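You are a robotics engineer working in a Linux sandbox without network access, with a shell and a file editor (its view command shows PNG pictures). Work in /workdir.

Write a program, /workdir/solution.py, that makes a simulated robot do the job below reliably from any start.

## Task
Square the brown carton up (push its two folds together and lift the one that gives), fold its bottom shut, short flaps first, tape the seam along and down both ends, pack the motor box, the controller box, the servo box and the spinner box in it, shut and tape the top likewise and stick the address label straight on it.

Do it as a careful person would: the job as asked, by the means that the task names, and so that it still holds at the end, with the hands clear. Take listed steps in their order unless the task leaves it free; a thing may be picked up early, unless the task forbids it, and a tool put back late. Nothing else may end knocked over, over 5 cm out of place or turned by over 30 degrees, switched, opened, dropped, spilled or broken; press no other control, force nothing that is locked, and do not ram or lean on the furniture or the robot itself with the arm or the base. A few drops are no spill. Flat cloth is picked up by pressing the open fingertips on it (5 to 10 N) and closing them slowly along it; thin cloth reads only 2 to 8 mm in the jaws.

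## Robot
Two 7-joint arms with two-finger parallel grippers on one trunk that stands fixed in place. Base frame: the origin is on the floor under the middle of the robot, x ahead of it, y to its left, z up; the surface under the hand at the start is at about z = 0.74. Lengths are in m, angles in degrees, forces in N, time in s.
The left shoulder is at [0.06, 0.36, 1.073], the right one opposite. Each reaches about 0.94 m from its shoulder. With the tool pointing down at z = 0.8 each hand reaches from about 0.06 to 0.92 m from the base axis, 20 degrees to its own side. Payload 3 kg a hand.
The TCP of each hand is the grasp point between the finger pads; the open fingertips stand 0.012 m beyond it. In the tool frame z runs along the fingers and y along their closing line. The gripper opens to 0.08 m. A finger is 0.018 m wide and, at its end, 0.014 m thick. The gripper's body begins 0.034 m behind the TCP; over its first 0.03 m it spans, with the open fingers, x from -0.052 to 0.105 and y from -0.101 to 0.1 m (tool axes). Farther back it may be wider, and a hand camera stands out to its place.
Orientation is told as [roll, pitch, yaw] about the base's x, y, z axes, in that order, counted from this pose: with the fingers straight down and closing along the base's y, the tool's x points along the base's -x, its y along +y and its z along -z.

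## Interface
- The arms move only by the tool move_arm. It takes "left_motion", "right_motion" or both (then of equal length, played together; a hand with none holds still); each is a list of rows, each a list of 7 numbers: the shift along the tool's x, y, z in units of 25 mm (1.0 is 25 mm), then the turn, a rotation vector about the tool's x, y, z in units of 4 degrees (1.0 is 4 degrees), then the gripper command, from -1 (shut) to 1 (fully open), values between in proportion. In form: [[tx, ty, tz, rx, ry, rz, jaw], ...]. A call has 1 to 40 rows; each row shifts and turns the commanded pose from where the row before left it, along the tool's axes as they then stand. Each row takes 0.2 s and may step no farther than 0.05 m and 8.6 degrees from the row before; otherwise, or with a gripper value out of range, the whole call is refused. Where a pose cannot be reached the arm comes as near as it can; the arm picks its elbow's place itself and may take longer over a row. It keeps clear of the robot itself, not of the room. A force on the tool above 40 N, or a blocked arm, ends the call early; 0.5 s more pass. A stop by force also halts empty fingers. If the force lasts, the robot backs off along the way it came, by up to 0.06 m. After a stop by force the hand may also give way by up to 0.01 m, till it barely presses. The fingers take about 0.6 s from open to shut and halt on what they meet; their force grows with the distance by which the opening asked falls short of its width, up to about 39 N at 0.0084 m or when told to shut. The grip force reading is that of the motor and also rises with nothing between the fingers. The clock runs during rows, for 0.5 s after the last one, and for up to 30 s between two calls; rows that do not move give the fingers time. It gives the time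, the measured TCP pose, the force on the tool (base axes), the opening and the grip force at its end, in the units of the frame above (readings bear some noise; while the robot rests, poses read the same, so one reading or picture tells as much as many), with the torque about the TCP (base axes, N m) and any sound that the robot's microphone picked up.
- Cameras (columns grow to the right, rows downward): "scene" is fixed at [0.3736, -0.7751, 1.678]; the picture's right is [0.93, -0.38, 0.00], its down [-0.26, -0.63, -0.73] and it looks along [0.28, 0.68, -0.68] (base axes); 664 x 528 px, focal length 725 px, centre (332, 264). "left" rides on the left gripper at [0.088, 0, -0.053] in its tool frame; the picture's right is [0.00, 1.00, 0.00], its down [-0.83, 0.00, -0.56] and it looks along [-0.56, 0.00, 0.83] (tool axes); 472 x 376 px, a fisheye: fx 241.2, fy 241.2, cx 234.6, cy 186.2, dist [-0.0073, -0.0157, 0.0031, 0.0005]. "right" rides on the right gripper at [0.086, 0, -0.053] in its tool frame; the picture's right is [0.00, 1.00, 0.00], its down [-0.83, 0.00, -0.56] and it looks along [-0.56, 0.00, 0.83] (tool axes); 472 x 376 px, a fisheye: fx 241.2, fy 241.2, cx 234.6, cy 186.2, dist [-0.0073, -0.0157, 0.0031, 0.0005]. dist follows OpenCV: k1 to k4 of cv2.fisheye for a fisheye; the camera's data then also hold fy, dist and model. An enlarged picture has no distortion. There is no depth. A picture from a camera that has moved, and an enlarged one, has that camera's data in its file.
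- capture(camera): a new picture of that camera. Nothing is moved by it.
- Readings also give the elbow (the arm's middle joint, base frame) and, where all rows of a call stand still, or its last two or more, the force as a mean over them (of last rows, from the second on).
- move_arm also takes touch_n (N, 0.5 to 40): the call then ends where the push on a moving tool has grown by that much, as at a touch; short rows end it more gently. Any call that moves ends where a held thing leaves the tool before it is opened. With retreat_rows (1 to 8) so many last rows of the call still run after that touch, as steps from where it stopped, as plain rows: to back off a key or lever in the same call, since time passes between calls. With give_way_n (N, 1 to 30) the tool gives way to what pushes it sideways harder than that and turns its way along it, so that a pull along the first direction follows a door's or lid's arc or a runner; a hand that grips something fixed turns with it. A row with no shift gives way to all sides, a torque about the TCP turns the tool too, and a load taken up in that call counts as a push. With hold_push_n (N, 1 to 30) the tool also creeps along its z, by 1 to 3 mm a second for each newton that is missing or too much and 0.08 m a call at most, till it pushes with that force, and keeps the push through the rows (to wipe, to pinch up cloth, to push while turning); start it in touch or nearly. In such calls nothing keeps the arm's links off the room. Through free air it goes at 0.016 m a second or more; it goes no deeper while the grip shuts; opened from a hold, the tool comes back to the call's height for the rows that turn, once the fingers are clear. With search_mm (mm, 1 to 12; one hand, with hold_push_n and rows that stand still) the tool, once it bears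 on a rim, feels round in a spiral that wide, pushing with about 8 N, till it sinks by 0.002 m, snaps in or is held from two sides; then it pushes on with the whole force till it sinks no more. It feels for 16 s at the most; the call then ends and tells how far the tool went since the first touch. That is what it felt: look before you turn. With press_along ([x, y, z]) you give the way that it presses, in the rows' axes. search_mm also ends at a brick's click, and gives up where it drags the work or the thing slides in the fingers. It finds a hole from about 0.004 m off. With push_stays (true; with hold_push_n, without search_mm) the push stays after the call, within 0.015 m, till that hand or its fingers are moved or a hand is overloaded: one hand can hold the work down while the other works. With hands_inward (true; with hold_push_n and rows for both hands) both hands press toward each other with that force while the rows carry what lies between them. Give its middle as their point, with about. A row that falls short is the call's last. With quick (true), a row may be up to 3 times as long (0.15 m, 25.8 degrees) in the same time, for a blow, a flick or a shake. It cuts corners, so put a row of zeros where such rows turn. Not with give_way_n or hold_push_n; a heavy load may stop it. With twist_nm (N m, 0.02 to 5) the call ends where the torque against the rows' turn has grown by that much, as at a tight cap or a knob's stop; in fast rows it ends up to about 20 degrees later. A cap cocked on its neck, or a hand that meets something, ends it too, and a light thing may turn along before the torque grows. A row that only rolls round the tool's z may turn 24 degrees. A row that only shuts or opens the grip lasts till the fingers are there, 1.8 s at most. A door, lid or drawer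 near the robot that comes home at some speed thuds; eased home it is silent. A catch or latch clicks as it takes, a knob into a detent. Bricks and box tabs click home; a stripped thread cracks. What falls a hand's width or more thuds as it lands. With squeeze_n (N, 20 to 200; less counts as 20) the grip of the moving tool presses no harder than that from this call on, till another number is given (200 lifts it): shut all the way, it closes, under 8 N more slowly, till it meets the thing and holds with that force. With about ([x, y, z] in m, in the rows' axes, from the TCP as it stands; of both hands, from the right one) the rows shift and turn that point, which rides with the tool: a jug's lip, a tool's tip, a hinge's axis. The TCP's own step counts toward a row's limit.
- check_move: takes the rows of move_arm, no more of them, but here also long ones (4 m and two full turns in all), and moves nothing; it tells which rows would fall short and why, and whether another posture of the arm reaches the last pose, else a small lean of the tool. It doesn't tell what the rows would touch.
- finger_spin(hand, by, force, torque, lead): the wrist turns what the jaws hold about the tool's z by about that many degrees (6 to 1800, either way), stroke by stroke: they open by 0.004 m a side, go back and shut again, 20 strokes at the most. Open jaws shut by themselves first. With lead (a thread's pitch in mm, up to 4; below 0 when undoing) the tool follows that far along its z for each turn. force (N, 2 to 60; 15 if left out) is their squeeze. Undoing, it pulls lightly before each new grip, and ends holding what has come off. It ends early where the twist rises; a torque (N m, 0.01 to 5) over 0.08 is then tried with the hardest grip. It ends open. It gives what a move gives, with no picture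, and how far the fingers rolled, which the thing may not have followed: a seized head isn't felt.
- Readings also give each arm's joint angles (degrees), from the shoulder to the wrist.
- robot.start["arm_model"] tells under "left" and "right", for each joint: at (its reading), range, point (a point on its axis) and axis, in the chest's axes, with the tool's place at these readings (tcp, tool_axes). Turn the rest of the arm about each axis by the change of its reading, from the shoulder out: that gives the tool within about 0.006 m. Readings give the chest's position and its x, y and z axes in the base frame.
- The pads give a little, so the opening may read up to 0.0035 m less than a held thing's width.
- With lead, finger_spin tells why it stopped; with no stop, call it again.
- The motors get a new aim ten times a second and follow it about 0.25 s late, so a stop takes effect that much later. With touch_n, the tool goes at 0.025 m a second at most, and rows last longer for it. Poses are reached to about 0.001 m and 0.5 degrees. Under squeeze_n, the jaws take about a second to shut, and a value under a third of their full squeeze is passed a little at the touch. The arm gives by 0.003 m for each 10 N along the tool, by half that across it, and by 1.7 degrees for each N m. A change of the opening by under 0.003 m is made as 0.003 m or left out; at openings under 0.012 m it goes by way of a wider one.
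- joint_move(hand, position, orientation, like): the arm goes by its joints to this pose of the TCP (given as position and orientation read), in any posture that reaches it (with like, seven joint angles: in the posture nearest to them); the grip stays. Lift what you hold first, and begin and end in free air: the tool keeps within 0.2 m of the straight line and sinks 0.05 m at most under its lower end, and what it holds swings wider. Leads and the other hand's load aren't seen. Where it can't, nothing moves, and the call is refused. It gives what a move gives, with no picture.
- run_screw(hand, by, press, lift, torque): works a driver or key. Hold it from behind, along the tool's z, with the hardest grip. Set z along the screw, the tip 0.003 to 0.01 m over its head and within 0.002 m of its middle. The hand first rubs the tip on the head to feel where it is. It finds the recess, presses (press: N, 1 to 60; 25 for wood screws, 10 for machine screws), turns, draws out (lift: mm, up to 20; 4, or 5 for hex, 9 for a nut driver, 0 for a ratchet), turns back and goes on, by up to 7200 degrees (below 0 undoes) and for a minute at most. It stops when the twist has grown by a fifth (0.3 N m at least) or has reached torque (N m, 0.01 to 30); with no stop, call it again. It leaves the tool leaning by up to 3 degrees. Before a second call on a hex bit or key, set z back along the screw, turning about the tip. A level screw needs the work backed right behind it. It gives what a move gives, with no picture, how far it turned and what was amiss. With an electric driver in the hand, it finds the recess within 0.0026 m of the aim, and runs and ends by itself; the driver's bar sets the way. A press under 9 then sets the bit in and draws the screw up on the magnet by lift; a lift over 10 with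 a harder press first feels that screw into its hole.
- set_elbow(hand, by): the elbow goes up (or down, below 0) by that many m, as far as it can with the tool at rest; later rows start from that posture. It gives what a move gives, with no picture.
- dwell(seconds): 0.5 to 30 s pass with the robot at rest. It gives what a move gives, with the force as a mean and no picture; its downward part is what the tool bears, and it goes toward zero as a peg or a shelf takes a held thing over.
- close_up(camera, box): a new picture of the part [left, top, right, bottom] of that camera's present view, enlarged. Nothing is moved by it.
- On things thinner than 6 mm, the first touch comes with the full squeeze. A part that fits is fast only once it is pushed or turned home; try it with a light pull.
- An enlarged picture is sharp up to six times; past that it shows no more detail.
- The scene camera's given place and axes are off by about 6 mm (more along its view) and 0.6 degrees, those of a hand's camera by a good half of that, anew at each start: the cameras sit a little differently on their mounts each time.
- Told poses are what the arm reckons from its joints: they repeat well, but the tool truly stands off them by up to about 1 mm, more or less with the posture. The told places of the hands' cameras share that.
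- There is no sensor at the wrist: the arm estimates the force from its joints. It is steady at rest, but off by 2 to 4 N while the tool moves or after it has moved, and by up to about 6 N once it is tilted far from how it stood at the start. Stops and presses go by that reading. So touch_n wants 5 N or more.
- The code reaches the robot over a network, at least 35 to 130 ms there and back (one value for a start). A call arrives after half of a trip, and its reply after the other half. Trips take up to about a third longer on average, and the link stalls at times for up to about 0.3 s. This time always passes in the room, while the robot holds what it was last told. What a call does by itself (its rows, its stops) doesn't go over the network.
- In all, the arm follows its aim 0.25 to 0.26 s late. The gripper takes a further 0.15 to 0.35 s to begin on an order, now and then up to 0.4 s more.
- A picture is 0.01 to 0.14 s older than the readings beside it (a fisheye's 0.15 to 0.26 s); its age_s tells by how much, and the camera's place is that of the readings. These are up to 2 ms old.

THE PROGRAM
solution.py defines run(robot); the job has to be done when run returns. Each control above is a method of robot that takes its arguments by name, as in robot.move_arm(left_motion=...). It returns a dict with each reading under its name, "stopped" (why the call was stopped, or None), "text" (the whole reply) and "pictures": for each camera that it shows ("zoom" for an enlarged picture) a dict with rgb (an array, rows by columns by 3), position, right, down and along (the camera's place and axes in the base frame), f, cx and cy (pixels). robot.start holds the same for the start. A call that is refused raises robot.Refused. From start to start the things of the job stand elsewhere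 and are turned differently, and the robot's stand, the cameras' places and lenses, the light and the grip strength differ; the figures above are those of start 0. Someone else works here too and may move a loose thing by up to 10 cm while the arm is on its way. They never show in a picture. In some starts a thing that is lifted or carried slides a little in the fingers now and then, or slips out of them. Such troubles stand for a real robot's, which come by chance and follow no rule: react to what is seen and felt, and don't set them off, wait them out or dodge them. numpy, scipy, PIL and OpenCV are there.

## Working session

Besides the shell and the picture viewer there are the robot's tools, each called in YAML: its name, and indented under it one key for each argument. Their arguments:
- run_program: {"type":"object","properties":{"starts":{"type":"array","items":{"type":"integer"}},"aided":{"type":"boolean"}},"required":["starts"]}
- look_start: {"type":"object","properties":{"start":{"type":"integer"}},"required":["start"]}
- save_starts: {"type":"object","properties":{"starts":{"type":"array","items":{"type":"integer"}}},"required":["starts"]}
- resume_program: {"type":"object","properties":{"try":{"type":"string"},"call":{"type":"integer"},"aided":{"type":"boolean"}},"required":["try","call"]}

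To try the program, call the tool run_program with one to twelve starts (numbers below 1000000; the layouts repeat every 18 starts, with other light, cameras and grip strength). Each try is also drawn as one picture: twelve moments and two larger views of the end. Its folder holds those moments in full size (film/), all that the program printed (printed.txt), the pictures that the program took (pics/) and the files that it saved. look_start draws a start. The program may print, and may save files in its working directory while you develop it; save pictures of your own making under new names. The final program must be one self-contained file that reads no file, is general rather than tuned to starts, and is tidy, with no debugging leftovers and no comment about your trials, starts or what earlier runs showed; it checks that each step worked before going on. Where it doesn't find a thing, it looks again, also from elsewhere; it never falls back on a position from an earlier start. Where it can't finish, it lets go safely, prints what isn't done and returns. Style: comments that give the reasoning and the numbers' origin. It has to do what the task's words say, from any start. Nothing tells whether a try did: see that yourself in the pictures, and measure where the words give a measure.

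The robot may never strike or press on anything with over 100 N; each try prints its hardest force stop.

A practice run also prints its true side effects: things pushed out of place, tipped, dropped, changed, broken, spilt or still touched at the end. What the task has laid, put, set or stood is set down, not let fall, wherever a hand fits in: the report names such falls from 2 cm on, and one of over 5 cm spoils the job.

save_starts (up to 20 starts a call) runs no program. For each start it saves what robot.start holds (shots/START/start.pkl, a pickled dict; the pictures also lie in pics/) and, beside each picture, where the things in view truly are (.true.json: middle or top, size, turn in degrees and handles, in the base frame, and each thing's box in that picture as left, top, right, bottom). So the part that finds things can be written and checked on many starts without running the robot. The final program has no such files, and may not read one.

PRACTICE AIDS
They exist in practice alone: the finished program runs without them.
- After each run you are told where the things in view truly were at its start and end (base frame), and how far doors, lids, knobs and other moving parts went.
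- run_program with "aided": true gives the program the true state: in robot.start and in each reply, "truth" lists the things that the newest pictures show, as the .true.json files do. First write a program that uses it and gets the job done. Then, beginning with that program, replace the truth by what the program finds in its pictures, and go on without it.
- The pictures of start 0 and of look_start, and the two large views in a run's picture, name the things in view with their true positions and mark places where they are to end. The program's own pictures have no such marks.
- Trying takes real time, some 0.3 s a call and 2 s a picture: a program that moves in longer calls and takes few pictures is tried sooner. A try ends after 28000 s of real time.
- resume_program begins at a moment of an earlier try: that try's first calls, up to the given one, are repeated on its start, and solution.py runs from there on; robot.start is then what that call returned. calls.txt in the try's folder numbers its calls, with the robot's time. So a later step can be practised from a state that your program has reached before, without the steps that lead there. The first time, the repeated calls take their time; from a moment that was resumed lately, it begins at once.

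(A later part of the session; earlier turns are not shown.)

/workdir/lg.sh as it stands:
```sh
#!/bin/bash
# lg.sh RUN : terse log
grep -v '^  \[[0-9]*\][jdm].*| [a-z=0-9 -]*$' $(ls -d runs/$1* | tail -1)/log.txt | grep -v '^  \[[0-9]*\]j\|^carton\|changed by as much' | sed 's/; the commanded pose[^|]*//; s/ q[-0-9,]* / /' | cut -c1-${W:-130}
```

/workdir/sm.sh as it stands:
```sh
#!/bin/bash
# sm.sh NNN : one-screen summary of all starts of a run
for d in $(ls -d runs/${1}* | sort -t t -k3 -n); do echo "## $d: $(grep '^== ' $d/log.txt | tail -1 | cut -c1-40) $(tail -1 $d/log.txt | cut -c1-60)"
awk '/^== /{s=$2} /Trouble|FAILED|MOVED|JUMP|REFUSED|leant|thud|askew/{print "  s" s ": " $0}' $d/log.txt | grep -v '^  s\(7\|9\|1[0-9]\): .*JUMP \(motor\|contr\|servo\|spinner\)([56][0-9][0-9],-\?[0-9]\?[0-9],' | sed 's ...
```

run_program:
  starts: [30,31,18,19,20,21,22,23,24,29]
  aided: true

```text
start 30: the program ran to its end; ended at 1077 s after 695 calls; force stops 0; side effects: none; picture: runs/090_start30/film.png
truly, at the start (base frame, m): motor box middle [0.578, 0.208, 0.759], turned -134.0 degrees; brown carton inside top [0.516, -0.01, 0.818], turned -111.0 degrees; controller box middle [0.512, 0.376, 0.752], turned 104.0 degrees; servo box middle [0.688, 0.221, 0.755], turned 179.0 degrees; spinner box middle [0.673, 0.346, 0.76], turned -2.0 degrees; address label middle [0.896, 0.254, 0.815], turned -74.0 degrees; brown carton back top flap middle [0.584, -0.196, 0.751], turned to 0.0 degrees (shut 90.0, open 0.0); brown carton back wall middle [0.503, -0.166, 0.751], turned to 178.0 degrees (shut 90.0, open 0.0); brown carton right top flap middle [0.568, -0.227, 0.744], turned to -0.0 degrees (shut 90.0, open 0.0); brown carton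 right wall middle [0.49, -0.199, 0.744], turned to 2.0 degrees (shut 90.0, open 0.0); brown carton back bottom flap middle [0.422, -0.135, 0.751], turned to 0.0 degrees (shut 90.0, open 0.0); brown carton front top flap middle [0.636, -0.055, 0.742], turned to 0.0 degrees (shut 90.0, open 0.0); brown carton right bottom flap middle [0.413, -0.169, 0.744], turned to -0.0 degrees (shut 90.0, open 0.0); brown carton left top flap middle [0.645, -0.021, 0.748], turned to 0.0 degrees (shut 90.0, open 0.0); brown carton left wall middle [0.568, 0.008, 0.748], turned to 2.0 degrees (shut 90.0, open 0.0); red tape gun middle [0.616, -0.371, 0.769], turned 1.0 degrees
truly, at the end (base frame, m): brown carton middle [0.594, -0.102, 0.79], turned 175.0 degrees; motor box middle [0.602, 0.001, 0.763], turned -5.0 degrees; controller box middle [0.603, -0.002, 0.794], turned 175.0 degrees; servo box middle [0.594, -0.076, 0.759], turned -95.0 degrees; spinner box middle [0.594, -0.076, 0.793], turned 85.0 degrees; address label middle [0.604, 0.016, 0.84], turned -95.0 degrees; red tape gun middle [0.619, -0.369, 0.769], turned 1.0 degrees; brown carton front top flap middle [0.597, -0.064, 0.838], turned to 90.6 degrees (shut 90.0, open 0.0); brown carton right top flap middle [0.525, -0.018, 0.829], turned to 97.4 degrees (shut 90.0, open 0.0); brown carton back top flap middle [0.601, 0.013, 0.838], turned to 90.5 degrees (shut 90.0, open 0.0); brown carton right wall middle [0.488, -0.015, 0.79], turned to 88.4 degrees (shut 90.0, open 0.0); brown carton back wall middle [0.604, 0.051, 0.79], turned to 91.6 degrees (shut 90.0, open 0.0)
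truly, parts that move: brown carton back top flap turns from 90 (shut) to 0 (open) degrees: 0 at the start, -137.8 to 90.6 on the way, 90.5 at the end; brown carton back wall turns from 90 (shut) to 0 (open) degrees: 178 at the start, 45 to 178 on the way, 91.6 at the end; brown carton right top flap turns from 90 (shut) to 0 (open) degrees: -0 at the start, -0 to 168.2 on the way, 97.4 at the end; brown carton right wall turns from 90 (shut) to 0 (open) degrees: 2 at the start, 2 to 135 on the way, 88.4 at the end; brown carton back bottom flap turns from 90 (shut) to 0 (open) degrees: 0 at the start, -0.3 to 90.8 on the way, 90 at the end; brown carton front top flap turns from 90 (shut) to 0 (open) degrees: 0 at the start, -138.6 to 90.7 on the way, 90.6 at the end; brown carton right bottom flap turns from 90 (shut) to 0 (open) degrees: -0 at the start, -0 to 172 on the way, 96.3 at the end; brown carton left top flap turns from 90 (shut) to 0 (open) degrees: 0 at the start, 0 to 170.4 on the way, 98.8 at the end

start 31: the program ran to its end; ended at 1176 s after 747 calls; force stops 0; side effects: none; picture: runs/090_start31/film.png
truly, at the start (base frame, m): motor box middle [0.718, 0.164, 0.759], turned -77.0 degrees; brown carton inside top [0.666, -0.023, 0.818], turned -98.0 degrees; controller box middle [0.767, 0.252, 0.752], turned 82.0 degrees; servo box middle [0.524, 0.128, 0.755], turned -22.0 degrees; spinner box middle [0.565, 0.222, 0.76], turned 37.0 degrees; address label middle [0.919, 0.304, 0.815], turned -96.0 degrees; brown carton back wall middle [0.686, -0.177, 0.751], turned to 178.0 degrees (shut 90.0, open 0.0); brown carton back bottom flap middle [0.6, -0.165, 0.751], turned to 0.0 degrees (shut 90.0, open 0.0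); brown carton back top flap middle [0.771, -0.19, 0.751], turned to 0.0 degrees (shut 90.0, open 0.0); brown carton front bottom flap middle [0.622, -0.016, 0.742], turned to 0.0 degrees (shut 90.0, open 0.0); red tape gun middle [0.722, -0.396, 0.769], turned -11.0 degrees; brown carton left wall middle [0.712, 0.006, 0.748], turned to 2.0 degrees (shut 90.0, open 0.0); brown carton front top flap middle [0.793, -0.041, 0.742], turned to 0.0 degrees (shut 90.0, open 0.0); brown carton left bottom flap middle [0.631, 0.018, 0.748], turned to 0.0 degrees (shut 90.0, open 0.0); brown carton left top flap middle [0.794, -0.006, 0.748], turned to 0.0 degrees (shut 90.0, open 0.0); leaflet middle [0.956, -0.056, 0.873], turned -90.0 degrees
truly, at the end (base frame, m): brown carton middle [0.605, -0.105, 0.79], turned 175.0 degrees; motor box middle [0.609, -0.002, 0.762], turned -4.0 degrees; controller box middle [0.61, -0.003, 0.793], turned 176.0 degrees; servo box middle [0.604, -0.079, 0.758], turned -95.0 degrees; spinner box middle [0.603, -0.081, 0.793], turned 85.0 degrees; address label middle [0.615, 0.014, 0.84], turned -95.0 degrees; brown carton front top flap middle [0.608, -0.067, 0.838], turned to 90.5 degrees (shut 90.0, open 0.0); brown carton right top flap middle [0.534, -0.021, 0.828], turned to 99.1 degrees (shut 90.0, open 0.0); brown carton back top flap middle [0.608, 0.011, 0.838], turned to 90.5 degrees (shut 90.0, open 0.0); brown carton right wall middle [0.496, -0.019, 0.79], turned to 87.4 degrees (shut 90.0, open 0.0); brown carton back wall middle [0.611, 0.049, 0.79], turned to 92.6 degrees (shut 90.0, open 0.0)
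truly, parts that move: brown carton back wall turns from 90 (shut) to 0 (open) degrees: 178 at the start, 45 to 178 on the way, 92.6 at the end; brown carton back bottom flap turns from 90 (shut) to 0 (open) degrees: 0 at the start, -0.1 to 90.7 on the way, 90 at the end; brown carton back top flap turns from 90 (shut) to 0 (open) degrees: 0 at the start, -136.9 to 90.6 on the way, 90.5 at the end; brown carton front bottom flap turns from 90 (shut) to 0 (open) degrees: 0 at the start, 0 to 90.7 on the way, 90 at the end; brown carton left wall turns from 90 (shut) to 0 (open) degrees: 2 at the start, 2 to 135 on the way, 87.4 at the end; brown carton front top flap turns from 90 (shut) to 0 (open) degrees: 0 at the start, -137.9 to 90.6 on the way, 90.5 at the end; brown carton left bottom flap turns from 90 (shut) to 0 (open) degrees: 0 at the start, 0 to 171 on the way, 95.8 at the end; brown carton left top flap turns from 90 (shut) to 0 (open) degrees: 0 at the start, 0 to 172 on the way, 100.1 at the end

start 18: the program ran to its end; ended at 1315 s after 829 calls; force stops 0; side effects: none; picture: runs/090_start18/film.png
truly, at the start (base frame, m): brown carton middle [0.661, -0.049, 0.742], turned 121.0 degrees; motor box middle [0.622, 0.332, 0.759], turned -71.0 degrees; brown carton inside top [0.697, -0.027, 0.818], turned 121.0 degrees; controller box middle [0.751, 0.358, 0.752], turned 114.0 degrees; servo box middle [0.784, 0.177, 0.755], turned 156.0 degrees; spinner box middle [0.814, 0.092, 0.76], turned 107.0 degrees; address label middle [0.888, 0.305, 0.815], turned -100.0 degrees; brown carton left top flap middle [0.608, -0.122, 0.748], turned to 0.0 degrees (shut 90.0, open 0.0); brown carton front top flap middle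 [0.587, -0.094, 0.742], turned to 0.0 degrees (shut 90.0, open 0.0); brown carton left wall middle [0.679, -0.079, 0.748], turned to 2.0 degrees (shut 90.0, open 0.0); red tape gun middle [0.62, -0.384, 0.769], turned -1.0 degrees; brown carton left bottom flap middle [0.75, -0.036, 0.748], turned to 0.0 degrees (shut 90.0, open 0.0); brown carton front bottom flap middle [0.735, -0.004, 0.742], turned to 0.0 degrees (shut 90.0, open 0.0); brown carton back top flap middle [0.509, 0.034, 0.751], turned to 0.0 degrees (shut 90.0, open 0.0); brown carton back wall middle [0.583, 0.079, 0.751], turned to 178.0 degrees (shut 90.0, open 0.0); brown carton right top flap middle [0.494, 0.067, 0.744], turned to -0.0 degrees (shut 90.0, open 0.0)
truly, at the end (base frame, m): brown carton middle [0.609, -0.062, 0.79], turned -179.0 degrees; motor box middle [0.605, 0.044, 0.762], turned 2.0 degrees; controller box middle [0.604, 0.041, 0.793], turned -178.0 degrees; servo box middle [0.606, -0.036, 0.758], turned 91.0 degrees; spinner box middle [0.606, -0.037, 0.793], turned -179.0 degrees; address label middle [0.607, 0.056, 0.84], turned -89.0 degrees; red tape gun middle [0.623, -0.385, 0.769], turned -1.0 degrees; brown carton back top flap middle [0.602, 0.053, 0.838], turned to 90.5 degrees (shut 90.0, open 0.0); brown carton back wall middle [0.601, 0.091, 0.79], turned to 92.0 degrees (shut 90.0, open 0.0); brown carton right top flap middle [0.531, 0.015, 0.828], turned to 98.9 degrees (shut 90.0, open 0.0); brown carton front top flap middle [0.608, -0.024, 0.838], turned to 90.5 degrees (shut 90.0, open 0.0); brown carton right wall middle [0.493, 0.013, 0.79], turned to 88.0 degrees (shut 90.0, open 0.0)
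truly, parts that move: brown carton left top flap turns from 90 (shut) to 0 (open) degrees: 0 at the start, 0 to 168.6 on the way, 97.9 at the end; brown carton front top flap turns from 90 (shut) to 0 (open) degrees: 0 at the start, -137.6 to 90.6 on the way, 90.5 at the end; brown carton left wall turns from 90 (shut) to 0 (open) degrees: 2 at the start, 2 to 135 on the way, 88 at the end; brown carton left bottom flap turns from 90 (shut) to 0 (open) degrees: 0 at the start, 0 to 172 on the way, 96.1 at the end; brown carton front bottom flap turns from 90 (shut) to 0 (open) degrees: 0 at the start, 0 to 90.7 on the way, 90 at the end; brown carton back top flap turns from 90 (shut) to 0 (open) degrees: 0 at the start, -138.4 to 90.6 on the way, 90.5 at the end; brown carton back wall turns from 90 (shut) to 0 (open) degrees: 178 at the start, 45 to 178 on the way, 92 at the end; brown carton right top flap turns from 90 (shut) to 0 (open) degrees: -0 at the start, -0 to 170.5 on the way, 98.9 at the end

start 19: the program ran to its end; ended at 1124 s after 710 calls; force stops 0; side effects: none; picture: runs/090_start19/film.png
truly, at the start (base frame, m): brown carton middle [0.453, 0.005, 0.742], turned 142.0 degrees; motor box middle [0.493, 0.244, 0.759], turned 53.0 degrees; brown carton inside top [0.479, 0.038, 0.818], turned 142.0 degrees; controller box middle [0.606, 0.38, 0.752], turned -117.0 degrees; servo box middle [0.684, 0.104, 0.755], turned 122.0 degrees; spinner box middle [0.748, 0.284, 0.76], turned 115.0 degrees; address label middle [0.867, 0.295, 0.815], turned -59.0 degrees; brown carton back bottom flap middle [0.389, 0.165, 0.751], turned to 0.0 degrees (shut 90.0, open 0.0); brown carton left wall middle [0.481, -0.017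, 0.748], turned to 2.0 degrees (shut 90.0, open 0.0); brown carton left top flap middle [0.43, -0.082, 0.748], turned to 0.0 degrees (shut 90.0, open 0.0); leaflet middle [0.918, -0.047, 0.873], turned -92.0 degrees; brown carton left bottom flap middle [0.532, 0.048, 0.748], turned to 0.0 degrees (shut 90.0, open 0.0); red tape gun middle [0.622, -0.437, 0.769], turned -12.0 degrees; brown carton front bottom flap middle [0.507, 0.072, 0.742], turned to 0.0 degrees (shut 90.0, open 0.0); brown carton back wall middle [0.336, 0.097, 0.751], turned to 178.0 degrees (shut 90.0, open 0.0); brown carton front top flap middle [0.4, -0.063, 0.742], turned to 0.0 degrees (shut 90.0, open 0.0)
truly, at the end (base frame, m): brown carton middle [0.585, -0.077, 0.79], turned 178.0 degrees; motor box middle [0.587, 0.03, 0.762], turned 178.0 degrees; controller box middle [0.588, 0.026, 0.793], turned -2.0 degrees; servo box middle [0.584, -0.051, 0.758], turned 88.0 degrees; spinner box middle [0.585, -0.046, 0.793], turned -2.0 degrees; address label middle [0.59, 0.039, 0.84], turned -92.0 degrees; red tape gun middle [0.625, -0.441, 0.769], turned -12.0 degrees; brown carton back top flap middle [0.584, 0.038, 0.838], turned to 90.4 degrees (shut 90.0, open 0.0); brown carton front top flap middle [0.586, -0.039, 0.838], turned to 90.5 degrees (shut 90.0, open 0.0); brown carton back wall middle [0.586, 0.077, 0.79], turned to 92.1 degrees (shut 90.0, open 0.0); brown carton right top flap middle [0.512, 0.004, 0.83], turned to 96.2 degrees (shut 90.0, open 0.0)
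truly, parts that move: brown carton back bottom flap turns from 90 (shut) to 0 (open) degrees: 0 at the start, 0 to 90.6 on the way, 90 at the end; brown carton left wall turns from 90 (shut) to 0 (open) degrees: 2 at the start, 2 to 135 on the way, 87.9 at the end; brown carton left top flap turns from 90 (shut) to 0 (open) degrees: 0 at the start, 0 to 170.7 on the way, 98.9 at the end; brown carton left bottom flap turns from 90 (shut) to 0 (open) degrees: 0 at the start, 0 to 170.5 on the way, 94.8 at the end; brown carton front bottom flap turns from 90 (shut) to 0 (open) degrees: 0 at the start, 0 to 90.6 on the way, 90 at the end; brown carton back wall turns from 90 (shut) to 0 (open) degrees: 178 at the start, 45 to 178 on the way, 92.1 at the end; brown carton front top flap turns from 90 (shut) to 0 (open) degrees: 0 at the start, -138.1 to 90.6 on the way, 90.5 at the end; brown carton back top flap turns from 90 (shut) to 0 (open) degrees: 0 at the start, -136.8 to 90.5 on the way, 90.4 at the end

start 20: the program ran to its end; ended at 1089 s after 679 calls; force stops 0; side effects: none; picture: runs/090_start20/film.png
truly, at the start (base frame, m): motor box middle [0.718, 0.281, 0.759], turned 69.0 degrees; brown carton inside top [0.587, 0.1, 0.818], turned -155.0 degrees; controller box middle [0.512, 0.359, 0.752], turned -147.0 degrees; servo box middle [0.736, 0.4, 0.755], turned -24.0 degrees; spinner box middle [0.604, 0.267, 0.76], turned -110.0 degrees; address label middle [0.864, 0.293, 0.815], turned -97.0 degrees; brown carton back top flap middle [0.507, -0.08, 0.751], turned to 0.0 degrees (shut 90.0, open 0.0); brown carton back wall middle [0.47, -0.002, 0.751], turned to 178.0 degrees (shut 90.0, open 0.0); brown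 carton back bottom flap middle [0.433, 0.076, 0.751], turned to 0.0 degrees (shut 90.0, open 0.0); brown carton right bottom flap middle [0.403, 0.057, 0.744], turned to -0.0 degrees (shut 90.0, open 0.0); brown carton front top flap middle [0.642, -0.016, 0.742], turned to 0.0 degrees (shut 90.0, open 0.0); brown carton left top flap middle [0.672, 0.002, 0.748], turned to 0.0 degrees (shut 90.0, open 0.0); brown carton left wall middle [0.637, 0.077, 0.748], turned to 2.0 degrees (shut 90.0, open 0.0); brown carton front bottom flap middle [0.568, 0.14, 0.742], turned to 0.0 degrees (shut 90.0, open 0.0); brown carton left bottom flap middle [0.602, 0.151, 0.748], turned to 0.0 degrees (shut 90.0, open 0.0); red tape gun middle [0.618, -0.339, 0.769], turned 1.0 degrees
truly, at the end (base frame, m): brown carton middle [0.594, -0.068, 0.79], turned 178.0 degrees; motor box middle [0.596, 0.039, 0.763], turned 178.0 degrees; controller box middle [0.598, 0.036, 0.794], turned -2.0 degrees; servo box middle [0.596, -0.042, 0.759], turned 88.0 degrees; spinner box middle [0.595, -0.039, 0.794], turned -92.0 degrees; address label middle [0.598, 0.047, 0.84], turned -92.0 degrees; red tape gun middle [0.623, -0.338, 0.769], turned 1.0 degrees; brown carton back top flap middle [0.596, 0.047, 0.838], turned to 90.7 degrees (shut 90.0, open 0.0); brown carton back wall middle [0.597, 0.085, 0.79], turned to 90.8 degrees (shut 90.0, open 0.0); brown carton front top flap middle [0.595, -0.03, 0.838], turned to 90.7 degrees (shut 90.0, open 0.0); brown carton right top flap middle [0.522, 0.012, 0.829], turned to 98.3 degrees (shut 90.0, open 0.0); brown carton right wall middle [0.484, 0.013, 0.79], turned to 89.2 degrees (shut 90.0, open 0.0)
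truly, parts that move: brown carton back top flap turns from 90 (shut) to 0 (open) degrees: 0 at the start, -138.6 to 90.8 on the way, 90.7 at the end; brown carton back wall turns from 90 (shut) to 0 (open) degrees: 178 at the start, 45 to 178 on the way, 90.8 at the end; brown carton back bottom flap turns from 90 (shut) to 0 (open) degrees: 0 at the start, -0.1 to 91 on the way, 90 at the end; brown carton right bottom flap turns from 90 (shut) to 0 (open) degrees: -0 at the start, -0 to 172 on the way, 96.7 at the end; brown carton front top flap turns from 90 (shut) to 0 (open) degrees: 0 at the start, -137.2 to 90.9 on the way, 90.7 at the end; brown carton left top flap turns from 90 (shut) to 0 (open) degrees: 0 at the start, 0 to 172 on the way, 100.1 at the end; brown carton left wall turns from 90 (shut) to 0 (open) degrees: 2 at the start, 2 to 135 on the way, 89.2 at the end; brown carton front bottom flap turns from 90 (shut) to 0 (open) degrees: 0 at the start, 0 to 90.9 on the way, 90.2 at the end

start 21: the program ran to its end; ended at 1109 s after 693 calls; force stops 0; side effects: none; picture: runs/090_start21/film.png
truly, at the start (base frame, m): motor box middle [0.65, 0.242, 0.759], turned -59.0 degrees; brown carton inside top [0.594, 0.047, 0.818], turned -119.0 degrees; controller box middle [0.481, 0.228, 0.752], turned 159.0 degrees; servo box middle [0.716, 0.462, 0.755], turned -64.0 degrees; spinner box middle [0.671, 0.333, 0.76], turned 46.0 degrees; address label middle [0.84, 0.385, 0.815], turned -94.0 degrees; brown carton back bottom flap middle [0.483, -0.063, 0.751], turned to 0.0 degrees (shut 90.0, open 0.0); brown carton back wall middle [0.559, -0.105, 0.751], turned to 178.0 degrees (shut 90.0, open 0.0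); brown carton right bottom flap middle [0.47, -0.096, 0.744], turned to -0.0 degrees (shut 90.0, open 0.0); brown carton front bottom flap middle [0.555, 0.068, 0.742], turned to 0.0 degrees (shut 90.0, open 0.0); brown carton right wall middle [0.542, -0.136, 0.744], turned to 2.0 degrees (shut 90.0, open 0.0); brown carton left bottom flap middle [0.575, 0.097, 0.748], turned to 0.0 degrees (shut 90.0, open 0.0); brown carton left wall middle [0.648, 0.058, 0.748], turned to 2.0 degrees (shut 90.0, open 0.0); brown carton back top flap middle [0.635, -0.146, 0.751], turned to 0.0 degrees (shut 90.0, open 0.0); brown carton right top flap middle [0.615, -0.175, 0.744], turned to -0.0 degrees (shut 90.0, open 0.0); brown carton front top flap middle [0.707, -0.014, 0.742], turned to 0.0 degrees (shut 90.0, open 0.0)
truly, at the end (base frame, m): brown carton middle [0.588, -0.057, 0.79], turned 179.0 degrees; motor box middle [0.588, 0.051, 0.762], turned -1.0 degrees; controller box middle [0.588, 0.047, 0.793], turned -1.0 degrees; servo box middle [0.588, -0.031, 0.758], turned 89.0 degrees; spinner box middle [0.586, -0.03, 0.793], turned 179.0 degrees; address label middle [0.586, 0.06, 0.84], turned -90.0 degrees; brown carton back top flap middle [0.583, 0.059, 0.838], turned to 90.5 degrees (shut 90.0, open 0.0); red tape gun middle [0.651, -0.373, 0.769], turned -8.0 degrees; brown carton back wall middle [0.584, 0.097, 0.79], turned to 92.6 degrees (shut 90.0, open 0.0); brown carton right top flap middle [0.512, 0.023, 0.829], turned to 98.4 degrees (shut 90.0, open 0.0); brown carton front top flap middle [0.589, -0.018, 0.838], turned to 90.5 degrees (shut 90.0, open 0.0); brown carton right wall middle [0.474, 0.022, 0.79], turned to 87.4 degrees (shut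 90.0, open 0.0)
truly, parts that move: brown carton back bottom flap turns from 90 (shut) to 0 (open) degrees: 0 at the start, -0.3 to 90.6 on the way, 90 at the end; brown carton back wall turns from 90 (shut) to 0 (open) degrees: 178 at the start, 45 to 178 on the way, 92.6 at the end; brown carton right bottom flap turns from 90 (shut) to 0 (open) degrees: -0 at the start, -0 to 172 on the way, 96.6 at the end; brown carton front bottom flap turns from 90 (shut) to 0 (open) degrees: 0 at the start, 0 to 90.6 on the way, 90 at the end; brown carton right wall turns from 90 (shut) to 0 (open) degrees: 2 at the start, 2 to 135 on the way, 87.4 at the end; brown carton left bottom flap turns from 90 (shut) to 0 (open) degrees: 0 at the start, 0 to 172 on the way, 96.1 at the end; brown carton left wall turns from 90 (shut) to 0 (open) degrees: 2 at the start, 2 to 135 on the way, 87.4 at the end; brown carton back top flap turns from 90 (shut) to 0 (open) degrees: 0 at the start, -138.5 to 90.5 on the way, 90.5 at the end

start 22: the program ran to its end; ended at 1090 s after 692 calls; force stops 0; side effects: none; picture: runs/090_start22/film.png
truly, at the start (base frame, m): motor box middle [0.642, 0.247, 0.759], turned -56.0 degrees; brown carton inside top [0.567, 0.052, 0.818], turned -116.0 degrees; controller box middle [0.504, 0.298, 0.752], turned -170.0 degrees; servo box middle [0.77, 0.236, 0.755], turned -74.0 degrees; spinner box middle [0.677, 0.378, 0.76], turned 49.0 degrees; address label middle [0.945, 0.222, 0.815], turned -80.0 degrees; brown carton back wall middle [0.539, -0.101, 0.751], turned to 178.0 degrees (shut 90.0, open 0.0); brown carton back bottom flap middle [0.462, -0.063, 0.751], turned to 0.0 degrees (shut 90.0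, open 0.0); brown carton back top flap middle [0.617, -0.139, 0.751], turned to 0.0 degrees (shut 90.0, open 0.0); brown carton front bottom flap middle [0.528, 0.071, 0.742], turned to 0.0 degrees (shut 90.0, open 0.0); brown carton left wall middle [0.621, 0.065, 0.748], turned to 2.0 degrees (shut 90.0, open 0.0); brown carton left bottom flap middle [0.547, 0.101, 0.748], turned to 0.0 degrees (shut 90.0, open 0.0); brown carton front top flap middle [0.683, -0.005, 0.742], turned to 0.0 degrees (shut 90.0, open 0.0); brown carton left top flap middle [0.695, 0.028, 0.748], turned to 0.0 degrees (shut 90.0, open 0.0); red tape gun middle [0.68, -0.398, 0.769], turned 21.0 degrees
truly, at the end (base frame, m): brown carton middle [0.61, -0.066, 0.79], turned 180.0 degrees; motor box middle [0.61, 0.041, 0.762], turned 0.0 degrees; controller box middle [0.61, 0.037, 0.793], turned -1.0 degrees; servo box middle [0.609, -0.04, 0.758], turned -91.0 degrees; spinner box middle [0.609, -0.042, 0.793], turned 180.0 degrees; address label middle [0.611, 0.05, 0.84], turned -90.0 degrees; brown carton back top flap middle [0.606, 0.049, 0.838], turned to 90.5 degrees (shut 90.0, open 0.0); red tape gun middle [0.682, -0.397, 0.769], turned 22.0 degrees; brown carton back wall middle [0.606, 0.087, 0.79], turned to 92.1 degrees (shut 90.0, open 0.0); brown carton right top flap middle [0.534, 0.012, 0.829], turned to 97.4 degrees (shut 90.0, open 0.0); brown carton front top flap middle [0.611, -0.028, 0.838], turned to 90.5 degrees (shut 90.0, open 0.0); brown carton right wall middle [0.496, 0.011, 0.79], turned to 87.9 degrees (shut 90.0, open 0.0)
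truly, parts that move: brown carton back wall turns from 90 (shut) to 0 (open) degrees: 178 at the start, 45 to 178 on the way, 92.1 at the end; brown carton back bottom flap turns from 90 (shut) to 0 (open) degrees: 0 at the start, -0.3 to 90.8 on the way, 90 at the end; brown carton back top flap turns from 90 (shut) to 0 (open) degrees: 0 at the start, -136.7 to 90.6 on the way, 90.5 at the end; brown carton front bottom flap turns from 90 (shut) to 0 (open) degrees: 0 at the start, 0 to 90.7 on the way, 90 at the end; brown carton left wall turns from 90 (shut) to 0 (open) degrees: 2 at the start, 2 to 135 on the way, 87.9 at the end; brown carton left bottom flap turns from 90 (shut) to 0 (open) degrees: 0 at the start, 0 to 171 on the way, 95.2 at the end; brown carton front top flap turns from 90 (shut) to 0 (open) degrees: 0 at the start, -136.8 to 90.6 on the way, 90.5 at the end; brown carton left top flap turns from 90 (shut) to 0 (open) degrees: 0 at the start, 0 to 172 on the way, 99.8 at the end

start 23: the program ran to its end; ended at 1219 s after 744 calls; force stops 0; side effects: none; picture: runs/090_start23/film.png
truly, at the start (base frame, m): brown carton middle [0.598, -0.01, 0.742], turned -94.0 degrees; motor box middle [0.652, 0.223, 0.759], turned -98.0 degrees; brown carton inside top [0.556, -0.007, 0.818], turned -94.0 degrees; controller box middle [0.585, 0.351, 0.752], turned 89.0 degrees; servo box middle [0.74, 0.32, 0.755], turned -107.0 degrees; spinner box middle [0.901, 0.407, 0.76], turned -39.0 degrees; address label middle [0.865, 0.241, 0.815], turned -90.0 degrees; brown carton back wall middle [0.586, -0.16, 0.751], turned to 178.0 degrees (shut 90.0, open 0.0); brown carton back top flap middle [0.673, -0.166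, 0.751], turned to 0.0 degrees (shut 90.0, open 0.0); brown carton back bottom flap middle [0.5, -0.153, 0.751], turned to 0.0 degrees (shut 90.0, open 0.0); brown carton front top flap middle [0.684, -0.017, 0.742], turned to 0.0 degrees (shut 90.0, open 0.0); brown carton left wall middle [0.6, 0.025, 0.748], turned to 2.0 degrees (shut 90.0, open 0.0); brown carton front bottom flap middle [0.512, -0.004, 0.742], turned to 0.0 degrees (shut 90.0, open 0.0); brown carton left bottom flap middle [0.518, 0.031, 0.748], turned to 0.0 degrees (shut 90.0, open 0.0); brown carton left top flap middle [0.683, 0.019, 0.748], turned to 0.0 degrees (shut 90.0, open 0.0); label feeder middle [0.903, 0.241, 0.777], turned -90.0 degrees
truly, at the end (base frame, m): brown carton middle [0.606, -0.07, 0.79], turned 177.0 degrees; motor box middle [0.609, 0.038, 0.762], turned -2.0 degrees; controller box middle [0.608, 0.034, 0.793], turned 178.0 degrees; servo box middle [0.604, -0.043, 0.759], turned -93.0 degrees; spinner box middle [0.605, -0.044, 0.794], turned 178.0 degrees; address label middle [0.609, 0.045, 0.84], turned -92.0 degrees; brown carton back top flap middle [0.606, 0.046, 0.838], turned to 90.4 degrees (shut 90.0, open 0.0); brown carton back wall middle [0.608, 0.084, 0.79], turned to 92.1 degrees (shut 90.0, open 0.0); brown carton front top flap middle [0.608, -0.032, 0.838], turned to 90.4 degrees (shut 90.0, open 0.0); brown carton right top flap middle [0.533, 0.011, 0.828], turned to 100.0 degrees (shut 90.0, open 0.0); brown carton right wall middle [0.495, 0.012, 0.79], turned to 87.9 degrees (shut 90.0, open 0.0)
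truly, parts that move: brown carton back wall turns from 90 (shut) to 0 (open) degrees: 178 at the start, 45 to 178 on the way, 92.1 at the end; brown carton back top flap turns from 90 (shut) to 0 (open) degrees: 0 at the start, -139.6 to 90.6 on the way, 90.4 at the end; brown carton back bottom flap turns from 90 (shut) to 0 (open) degrees: 0 at the start, 0 to 90.7 on the way, 90 at the end; brown carton front top flap turns from 90 (shut) to 0 (open) degrees: 0 at the start, -136.4 to 90.6 on the way, 90.4 at the end; brown carton left wall turns from 90 (shut) to 0 (open) degrees: 2 at the start, 2 to 135 on the way, 87.9 at the end; brown carton front bottom flap turns from 90 (shut) to 0 (open) degrees: 0 at the start, 0 to 90.7 on the way, 90 at the end; brown carton left bottom flap turns from 90 (shut) to 0 (open) degrees: 0 at the start, 0 to 172 on the way, 96.7 at the end; brown carton left top flap turns from 90 (shut) to 0 (open) degrees: 0 at the start, 0 to 166.6 on the way, 96.6 at the end

start 24: the program ran to its end; ended at 987 s after 669 calls; force stops 0; side effects: none; picture: runs/090_start24/film.png
truly, at the start (base frame, m): motor box middle [0.636, 0.189, 0.759], turned 162.0 degrees; brown carton inside top [0.687, -0.015, 0.818], turned -151.0 degrees; controller box middle [0.635, 0.364, 0.752], turned 169.0 degrees; servo box middle [0.807, 0.161, 0.755], turned -153.0 degrees; spinner box middle [0.72, 0.227, 0.76], turned 134.0 degrees; address label middle [0.867, 0.337, 0.815], turned -109.0 degrees; brown carton back wall middle [0.575, -0.124, 0.751], turned to 178.0 degrees (shut 90.0, open 0.0); brown carton right wall middle [0.544, -0.141, 0.744], turned to 2.0 degrees (shut 90.0, open 0.0); brown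 carton right top flap middle [0.584, -0.213, 0.744], turned to -0.0 degrees (shut 90.0, open 0.0); brown carton back top flap middle [0.617, -0.2, 0.751], turned to 0.0 degrees (shut 90.0, open 0.0); brown carton right bottom flap middle [0.505, -0.069, 0.744], turned to -0.0 degrees (shut 90.0, open 0.0); brown carton back bottom flap middle [0.534, -0.048, 0.751], turned to 0.0 degrees (shut 90.0, open 0.0); brown carton front top flap middle [0.748, -0.128, 0.742], turned to 0.0 degrees (shut 90.0, open 0.0); brown carton front bottom flap middle [0.666, 0.024, 0.742], turned to 0.0 degrees (shut 90.0, open 0.0); brown carton left wall middle [0.738, -0.035, 0.748], turned to 2.0 degrees (shut 90.0, open 0.0); brown carton left top flap middle [0.777, -0.108, 0.748], turned to 0.0 degrees (shut 90.0, open 0.0)
truly, at the end (base frame, m): brown carton middle [0.606, -0.098, 0.79], turned 173.0 degrees; motor box middle [0.617, 0.01, 0.763], turned -7.0 degrees; controller box middle [0.615, 0.004, 0.794], turned 174.0 degrees; servo box middle [0.607, -0.072, 0.759], turned 83.0 degrees; spinner box middle [0.715, 0.135, 0.76], turned 134.0 degrees; address label middle [0.867, 0.337, 0.815], turned -109.0 degrees; brown carton front top flap middle [0.601, -0.135, 0.848], turned to -75.4 degrees (shut 90.0, open 0.0); brown carton back top flap middle [0.622, 0.092, 0.848], turned to -74.8 degrees (shut 90.0, open 0.0); brown carton right top flap middle [0.5, -0.008, 0.872], turned to -0.0 degrees (shut 90.0, open 0.0); brown carton back wall middle [0.617, 0.055, 0.79], turned to 92.5 degrees (shut 90.0, open 0.0); brown carton right wall middle [0.5, -0.008, 0.79], turned to 87.5 degrees (shut 90.0, open 0.0)
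truly, parts that move: brown carton back wall turns from 90 (shut) to 0 (open) degrees: 178 at the start, 45 to 178 on the way, 92.5 at the end; brown carton right wall turns from 90 (shut) to 0 (open) degrees: 2 at the start, 2 to 135 on the way, 87.5 at the end; brown carton right top flap turns from 90 (shut) to 0 (open) degrees: -0 at the start, -0 to -0 on the way, -0 at the end; brown carton back top flap turns from 90 (shut) to 0 (open) degrees: 0 at the start, -136.6 to 1.8 on the way, -74.8 at the end; brown carton right bottom flap turns from 90 (shut) to 0 (open) degrees: -0 at the start, -0 to 172 on the way, 96.9 at the end; brown carton back bottom flap turns from 90 (shut) to 0 (open) degrees: 0 at the start, -0.3 to 90.7 on the way, 90.3 at the end; brown carton front top flap turns from 90 (shut) to 0 (open) degrees: 0 at the start, -137.5 to 0.9 on the way, -75.4 at the end; brown carton front bottom flap turns from 90 (shut) to 0 (open) degrees: 0 at the start, 0 to 90.6 on the way, 90.4 at the end

start 29: the program ran to its end; ended at 1081 s after 693 calls; force stops 0; side effects: none; picture: runs/090_start29/film.png
truly, at the start (base frame, m): motor box middle [0.53, 0.236, 0.759], turned 115.0 degrees; brown carton inside top [0.578, 0.082, 0.818], turned -173.0 degrees; controller box middle [0.528, 0.364, 0.752], turned -59.0 degrees; servo box middle [0.559, 0.461, 0.755], turned 148.0 degrees; spinner box middle [0.732, 0.277, 0.76], turned 156.0 degrees; address label middle [0.864, 0.28, 0.815], turned -86.0 degrees; brown carton back top flap middle [0.446, -0.065, 0.751], turned to 0.0 degrees (shut 90.0, open 0.0); brown carton back wall middle [0.434, 0.021, 0.751], turned to 178.0 degrees (shut 90.0, open 0.0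); brown carton front top flap middle [0.594, -0.045, 0.742], turned to 0.0 degrees (shut 90.0, open 0.0); brown carton left top flap middle [0.629, -0.037, 0.748], turned to 0.0 degrees (shut 90.0, open 0.0); brown carton left wall middle [0.618, 0.045, 0.748], turned to 2.0 degrees (shut 90.0, open 0.0); brown carton back bottom flap middle [0.423, 0.106, 0.751], turned to 0.0 degrees (shut 90.0, open 0.0); brown carton front bottom flap middle [0.572, 0.126, 0.742], turned to 0.0 degrees (shut 90.0, open 0.0); brown carton left bottom flap middle [0.607, 0.127, 0.748], turned to 0.0 degrees (shut 90.0, open 0.0); brown carton right bottom flap middle [0.389, 0.098, 0.744], turned to -0.0 degrees (shut 90.0, open 0.0)
truly, at the end (base frame, m): brown carton middle [0.596, -0.066, 0.79], turned 176.0 degrees; motor box middle [0.601, 0.04, 0.763], turned -4.0 degrees; controller box middle [0.604, 0.037, 0.794], turned -4.0 degrees; servo box middle [0.598, -0.041, 0.759], turned -94.0 degrees; spinner box middle [0.598, -0.04, 0.794], turned -94.0 degrees; address label middle [0.604, 0.051, 0.84], turned -95.0 degrees; brown carton back top flap middle [0.602, 0.049, 0.838], turned to 90.5 degrees (shut 90.0, open 0.0); brown carton right top flap middle [0.527, 0.016, 0.831], turned to 94.8 degrees (shut 90.0, open 0.0); red tape gun middle [0.681, -0.389, 0.769], turned 4.0 degrees; brown carton back wall middle [0.605, 0.087, 0.79], turned to 90.8 degrees (shut 90.0, open 0.0); brown carton front top flap middle [0.598, -0.028, 0.838], turned to 90.6 degrees (shut 90.0, open 0.0); brown carton right wall middle [0.489, 0.019, 0.79], turned to 89.2 degrees (shut 90.0, open 0.0)
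truly, parts that move: brown carton back top flap turns from 90 (shut) to 0 (open) degrees: 0 at the start, -137 to 90.7 on the way, 90.5 at the end; brown carton back wall turns from 90 (shut) to 0 (open) degrees: 178 at the start, 45 to 178 on the way, 90.8 at the end; brown carton front top flap turns from 90 (shut) to 0 (open) degrees: 0 at the start, -137.7 to 90.8 on the way, 90.6 at the end; brown carton left top flap turns from 90 (shut) to 0 (open) degrees: 0 at the start, 0 to 172 on the way, 99.9 at the end; brown carton left wall turns from 90 (shut) to 0 (open) degrees: 2 at the start, 2 to 135 on the way, 89.2 at the end; brown carton back bottom flap turns from 90 (shut) to 0 (open) degrees: 0 at the start, -0.2 to 90.9 on the way, 90 at the end; brown carton front bottom flap turns from 90 (shut) to 0 (open) degrees: 0 at the start, 0 to 90.9 on the way, 90.2 at the end; brown carton left bottom flap turns from 90 (shut) to 0 (open) degrees: 0 at the start, 0 to 172 on the way, 96 at the end
```

```bash
cd /workdir; N=10 ./sm.sh 090
```

```text
## runs/090_start18: == 20 take the hands clear (after call 8 END 829 1314.8 real 649
  s10: Trouble:  4 (left hand): the held thing left the tool
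  s12: Trouble: the left arm has no posture for its next stroke.
## runs/090_start19: == 20 take the hands clear (after call 7 END 710 1124.4 real 2143
## runs/090_start20: == 20 take the hands clear (after call 6 END 679 1088.9 real 2344
## runs/090_start21: == 20 take the hands clear (after call 6 END 693 1108.6 real 2253
  s6: [274] joint_move REFUSED it found no way there; nothing moved
## runs/090_start22: == 20 take the hands clear (after call 6 END 692 1090.0 real 567
## runs/090_start23: == 20 take the hands clear (after call 7 END 744 1218.6 real 756
  s18: Trouble: the label is not on the carton.
## runs/090_start24: == 12 pack the spinner box (after call 5 END 669 986.9 real 468
  s6: [230]m R 735,-401,986 F1,-2,-0 w0 STOP  11 (right hand): the held thing left the tool|  JUMP gun(772,-451,776,y14,t10)
  s6: Trouble:  11 (right hand): the held thing left the tool
  s9: MOVED? left green
  s9: Trouble: the motor box has been moved.
  s9: [402]m L 647,216,812 F0,0,1 w72  |  JUMP spinner(717,164,760,y134,t0)
  s9: [403]m L 647,217,772 F2,2,-0 w72  |  JUMP spinner(715,135,760,y134,t0)
  s11: MOVED? left blue
  s11: Trouble: the servo box has been moved.
  s12: Trouble: there is no free way to slide the spinner box.
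  s12: FAILED Trouble('6 attempts have failed') 
## runs/090_start29: == 20 take the hands clear (after call 6 END 693 1081.2 real 618
## runs/090_start30: == 20 take the hands clear (after call 6 END 695 1076.8 real 549
## runs/090_start31: == 20 take the hands clear (after call 7 END 747 1176.2 real 661
  s4: [203]j L 472,297,805 F1,1,0 w57  |  JUMP spinner(627,243,760,y36,t0)
  s11: MOVED? left blue
  s11: Trouble: the servo box has been moved.
```

```bash
cd /workdir; cat devrun.py; sed -n 1,45p dry.py | cut -c1-200; ./lg.sh 090_start24 | sed -n '/^== 12/,$p' | head -12; ./lg.sh 090_start18 | sed -n '/^== 12/,/^== 13/p' | head -20
```

```text
# dev driver: STOP = index of the last step to run; RESUME = pickled state (base64) or None
DEFAULTS={'job.homes':{},'eyes.match':1.0,'job.site':vec(0.59,-0.01,-3),'job.planned':[],'job.tried':0,'eyes.gun':'lying','eyes.doubted':np.zeros(3),'job.label':None,'job.meant':None,'job.held':{},'job.label_side':None,'eyes.views':[]}
def _state(job,i):
    a,e=job.arms,job.eyes
    d=dict(i=i,n=DEV.n,known=DEV.known,job={k:v for k,v in job.__dict__.items() if k not in('arms','eyes')},
           arms={k:v for k,v in a.__dict__.items() if k not in('robot','reading')},
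           eyes={k:v for k,v in e.__dict__.items() if k not in('arms','first','views')},
           first={h:({k:v for k,v in p.data.items() if k!='rgb'},p.tool) for h,p in e.first.items()})
    def plain(o):
        if isinstance(o,tuple) and hasattr(o,'_fields'): return ('__nt__',type(o).__name__,[plain(x) for x in o])
        if isinstance(o,dict): return {k:plain(v) for k,v in o.items()}
        if isinstance(o,(list,tuple)): return type(o)(plain(x) for x in o)
        return o
    import zlib
    open(f'state_{i:02d}.b64','w').write(base64.b64encode(zlib.compress(pickle.dumps(plain(d)))).decode())
def _restore(robot,text):
    import zlib
    def rich(o):
        if isinstance(o,tuple) and len(o)==3 and isinstance(o[0],str) and o[0]=='__nt__': return globals()[o[1]](*[rich(x) for x in o[2]])
        if isinstance(o,dict): return {k:rich(v) for k,v in o.items()}
        if isinstance(o,(list,tuple)): return type(o)(rich(x) for x in o)
        return o
    d=rich(pickle.loads(zlib.decompress(base64.b64decode(text))))
    job=Job.__new__(Job); a=job.arms=Arms.__new__(Arms); e=job.eyes=Eyes.__new__(Eyes)
    for k,v in globals().get('DEFAULTS',{}).items(): setattr({'job':job,'arms':a,'eyes':e}[k.split('.')[0]],k.split('.')[1],v)
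    job.__dict__.update(d['job']); a.__dict__.update(d['arms']); e.__dict__.update(d['eyes'])
    a.robot=robot; a.reading=robot.start; e.arms=a
    e.first={h:Picture({**data,'rgb':np.zeros((376,472,3))},tool,np.zeros(6),np.ones(3)) for h,(data,tool) in d['first'].items()}
    DEV.n=d['n']; DEV.known=d['known']
    if job.carton: e.enter_carton(job.carton)
    return job,d['i']
def run(robot):
    global ATTEMPTS; ATTEMPTS=TRIES
    job,first=_restore(robot,RESUME) if RESUME else (Job(robot),0)
    dev_start(robot); t0=_time.time()
    for i,(what,step) in enumerate(job.steps()):
        if i<first: continue
        _state(job,i)
        if i>STOP: break
        DEV.tag=what; print(f'== {i} {what} (after call {DEV.n}, t={job.arms.reading["time_s"]}, real {_time.time()-t0:.0f})')
        try: job.attempt(step) if hasattr(job,'attempt') else step()
        except Exception as t:
            print('FAILED',repr(t),'' if isinstance(t,Trouble) else traceback.format_exc()[-900:])
            if hasattr(job,'let_go'): job.let_go()
            break
        if i==0:
            pickle.dump(DEV.known,open('known0.pkl','wb')); print('wall',round(job.arms.room['left wall'].centre[1]-0.1,3))
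            for h in SIDE: print('mount',h,job.eyes.mount[h]*[1e3,1e3,1e3,1,1,1])
    pickle.dump(DEV.known,open('known.pkl','wb'))
    print('END',DEV.n,job.arms.reading['time_s'],f'real {_time.time()-t0:.0f}')
# kinematic dry run: fake robot + eyes that are told the truth
from off import *
import off,zlib,base64,sys,traceback
class Fake:
    class Refused(Exception): pass
    def __init__(s):
        s.start=pickle.load(open('shots/15/start.pkl','rb')); s.q={h:vec(*s.start[h+'_joint angles']) for h in SIDE}; s.w={h:0.08 for h in SIDE}; s.n=0; s.held=0.022; s.worst=(1,''); s.tag=''
        s.cmd={h:s.fk(h) for h in SIDE}
    def fk(s,h): o,a=chain(h,s.q[h][None]); return Pose(o[0,7],a[0,7])
    def reply(s,text=''):
        s.n+=1; r=dict(stopped=None,text=text,time_s=0)
        for h in SIDE:
            p=s.fk(h); r.update({h+'_position':p.p,h+'_orientation':Rotation.from_matrix(p.R@DOWN).as_euler('xyz',degrees=True),h+'_gripper_width':s.w[h] or s.held,h+'_wrist_force':[0,0,0],h+'_joint a
        return r
    def dwell(s,seconds): return s.reply()
    def joint_move(s,hand,position,orientation,like): s.q[hand]=vec(*like); s.cmd[hand]=s.fk(hand); return s.reply()
    def move_arm(s,**a):
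        text=''; hs=[h for h in SIDE if h+'_motion' in a]
        for k in range(len(a[hs[0]+'_motion'])):
            for h in hs:
                row=vec(*a[h+'_motion'][k]); c=s.cmd[h]
                assert np.linalg.norm(row[:3])<=2 and np.linalg.norm(row[3:6])<=2.15
                s.cmd[h]=Pose(c.p+c.R@row[:3]*0.025,c.R@Rotation.from_rotvec(row[3:6]*4,degrees=True).as_matrix()); s.w[h]=(row[6]+1)*0.04
                q,m=pursue(h,s.q[h][None],s.cmd[h],4); s.q[h]=q[0]
                if m[0]>0.003: text='out of reach'
            A=s.arms; A.reading=s.reply(); s.n-=1
            b={h:A.body(h,s.q[h][None]) for h in SIDE}; g=sphere_gap(*b['left'],*b['right'])[0]
            if g<s.worst[0]: s.worst=(round(g,3),'arms '+s.tag)
            for h in hs:
                for n,blk in A.room.items():
                    if n not in('table','mast') and not n.startswith(('carton','unseen')) and 'column' not in n and not any(w in s.tag for w in n.split()[:1]) and not(n.startswith('gun') and 'tape' in
                        g=clearance([blk],b[h][0][:,2:],b[h][1][2:])[0]
                        if g<s.worst[0]: s.worst=(round(g,3),f'{h}-{n} in {s.tag}')
        return s.reply(text)
off.print=lambda *a:None
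def dry(L,first=0,verbose=True):
    r=Fake(); job=Job(r); a,e=job.arms,job.eyes; r.arms=a; r.skip=None; notes=[]
    for n,x in L['places'].items(): e.enter(n,x)
    e.forget('unseen'); a.room['left wall']=upright_block(0.65,L['wall']+0.1,0,(2,0.2,1.5))
    y=L['leaf'][2]+90; e.enter_leaflet(vec(*(vec(*L['leaf'][:2],0)-0.0965*turn(Z,y)@X)[:2],y))
    e.glance=e.zoom=lambda *k:None; e.unmoved=lambda *k:True
    e.spot=lambda n,*k:(1.0,e.places[n])
    off.fit_carton=lambda c,p:(1.0,c); off.shows_tape=lambda *k:True; e.seam_shows=lambda c:False; off.fit_label=lambda p,c,s,g,sp:vec(*g); _u=lambda c,x:(e.look('left',placed(x+top_of(c)*Z,c.place),0
    def press(h,way,f,reach):
        a.nudge(h,way*(0.021 if f==12 and way[2]<-0.99 else 0.005))
== 12 pack the spinner box (after call 522, t=805.9, real 394)
spot spinner box 0.00  
spot spinner box 0.91 [ 0.714  0.132 41.54 ] err -1.5,-3.0,-2.5
spot spinner box 0.00  
spot spinner box 0.92 [  0.714   0.132 223.926] err -1.1,-2.8,-0.1
spot spinner box 0.92 [  0.716   0.133 223.499] err 1.2,-1.8,-0.5
spot spinner box 0.99 [  0.716   0.135 223.651] err 1.4,0.1,-0.3
Trouble: there is no free way to slide the spinner box.
spot spinner box 0.98 [  0.716   0.135 313.441] err 1.2,-0.2,-0.6
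spot spinner box 0.99 [  0.716   0.135 313.372] err 1.1,-0.2,-0.6
Trouble: there is no free way to slide the spinner box.
spot spinner box 0.99 [  0.716   0.135 223.412] err 1.4,0.1,-0.6
== 12 pack the spinner box (after call 527, t=838.0, real 410)
spot spinner box 0.99 [  0.815   0.092 106.823] err 1.1,-0.3,-0.2
spot spinner box 0.98 [  0.815   0.092 106.884] err 1.1,-0.3,-0.1
Trouble: the left arm has no posture for its next stroke.
spot spinner box 0.99 [ 0.815  0.092 16.917] err 1.3,0.0,-0.1
spot spinner box 0.99 [  0.815   0.092 196.914] err 1.2,0.0,-0.1
  [578]m L 772,220,792 F2,0,6 w16  |  spinner(772,208,760,y107,t0)
spot spinner box 0.99 [  0.771   0.206 287.21 ] err 0.4,-2.5,0.2
spot spinner box 0.99 [  0.772   0.206 287.133] err 0.7,-1.9,0.1
  [595]m L 777,207,924 F2,-0,-0 w43  |  spinner@l(1,0,14)
  [601]m L 611,-38,808 F1,1,3 w43  |  servo@l(-9,-1,48)
  [602]m L 610,-37,806 F3,0,-1 w60  |  servo@l(-8,-1,46) spinner@l(1,-1,12)
  [603]m L 611,-22,976 F1,1,-1 w60  |  servo(611,-42,759,y89,t0) spinner(611,-42,794,y179,t0)
inside red 32.3
== 13 look at the packed carton (after call 605, t=953.4, real 463)
```

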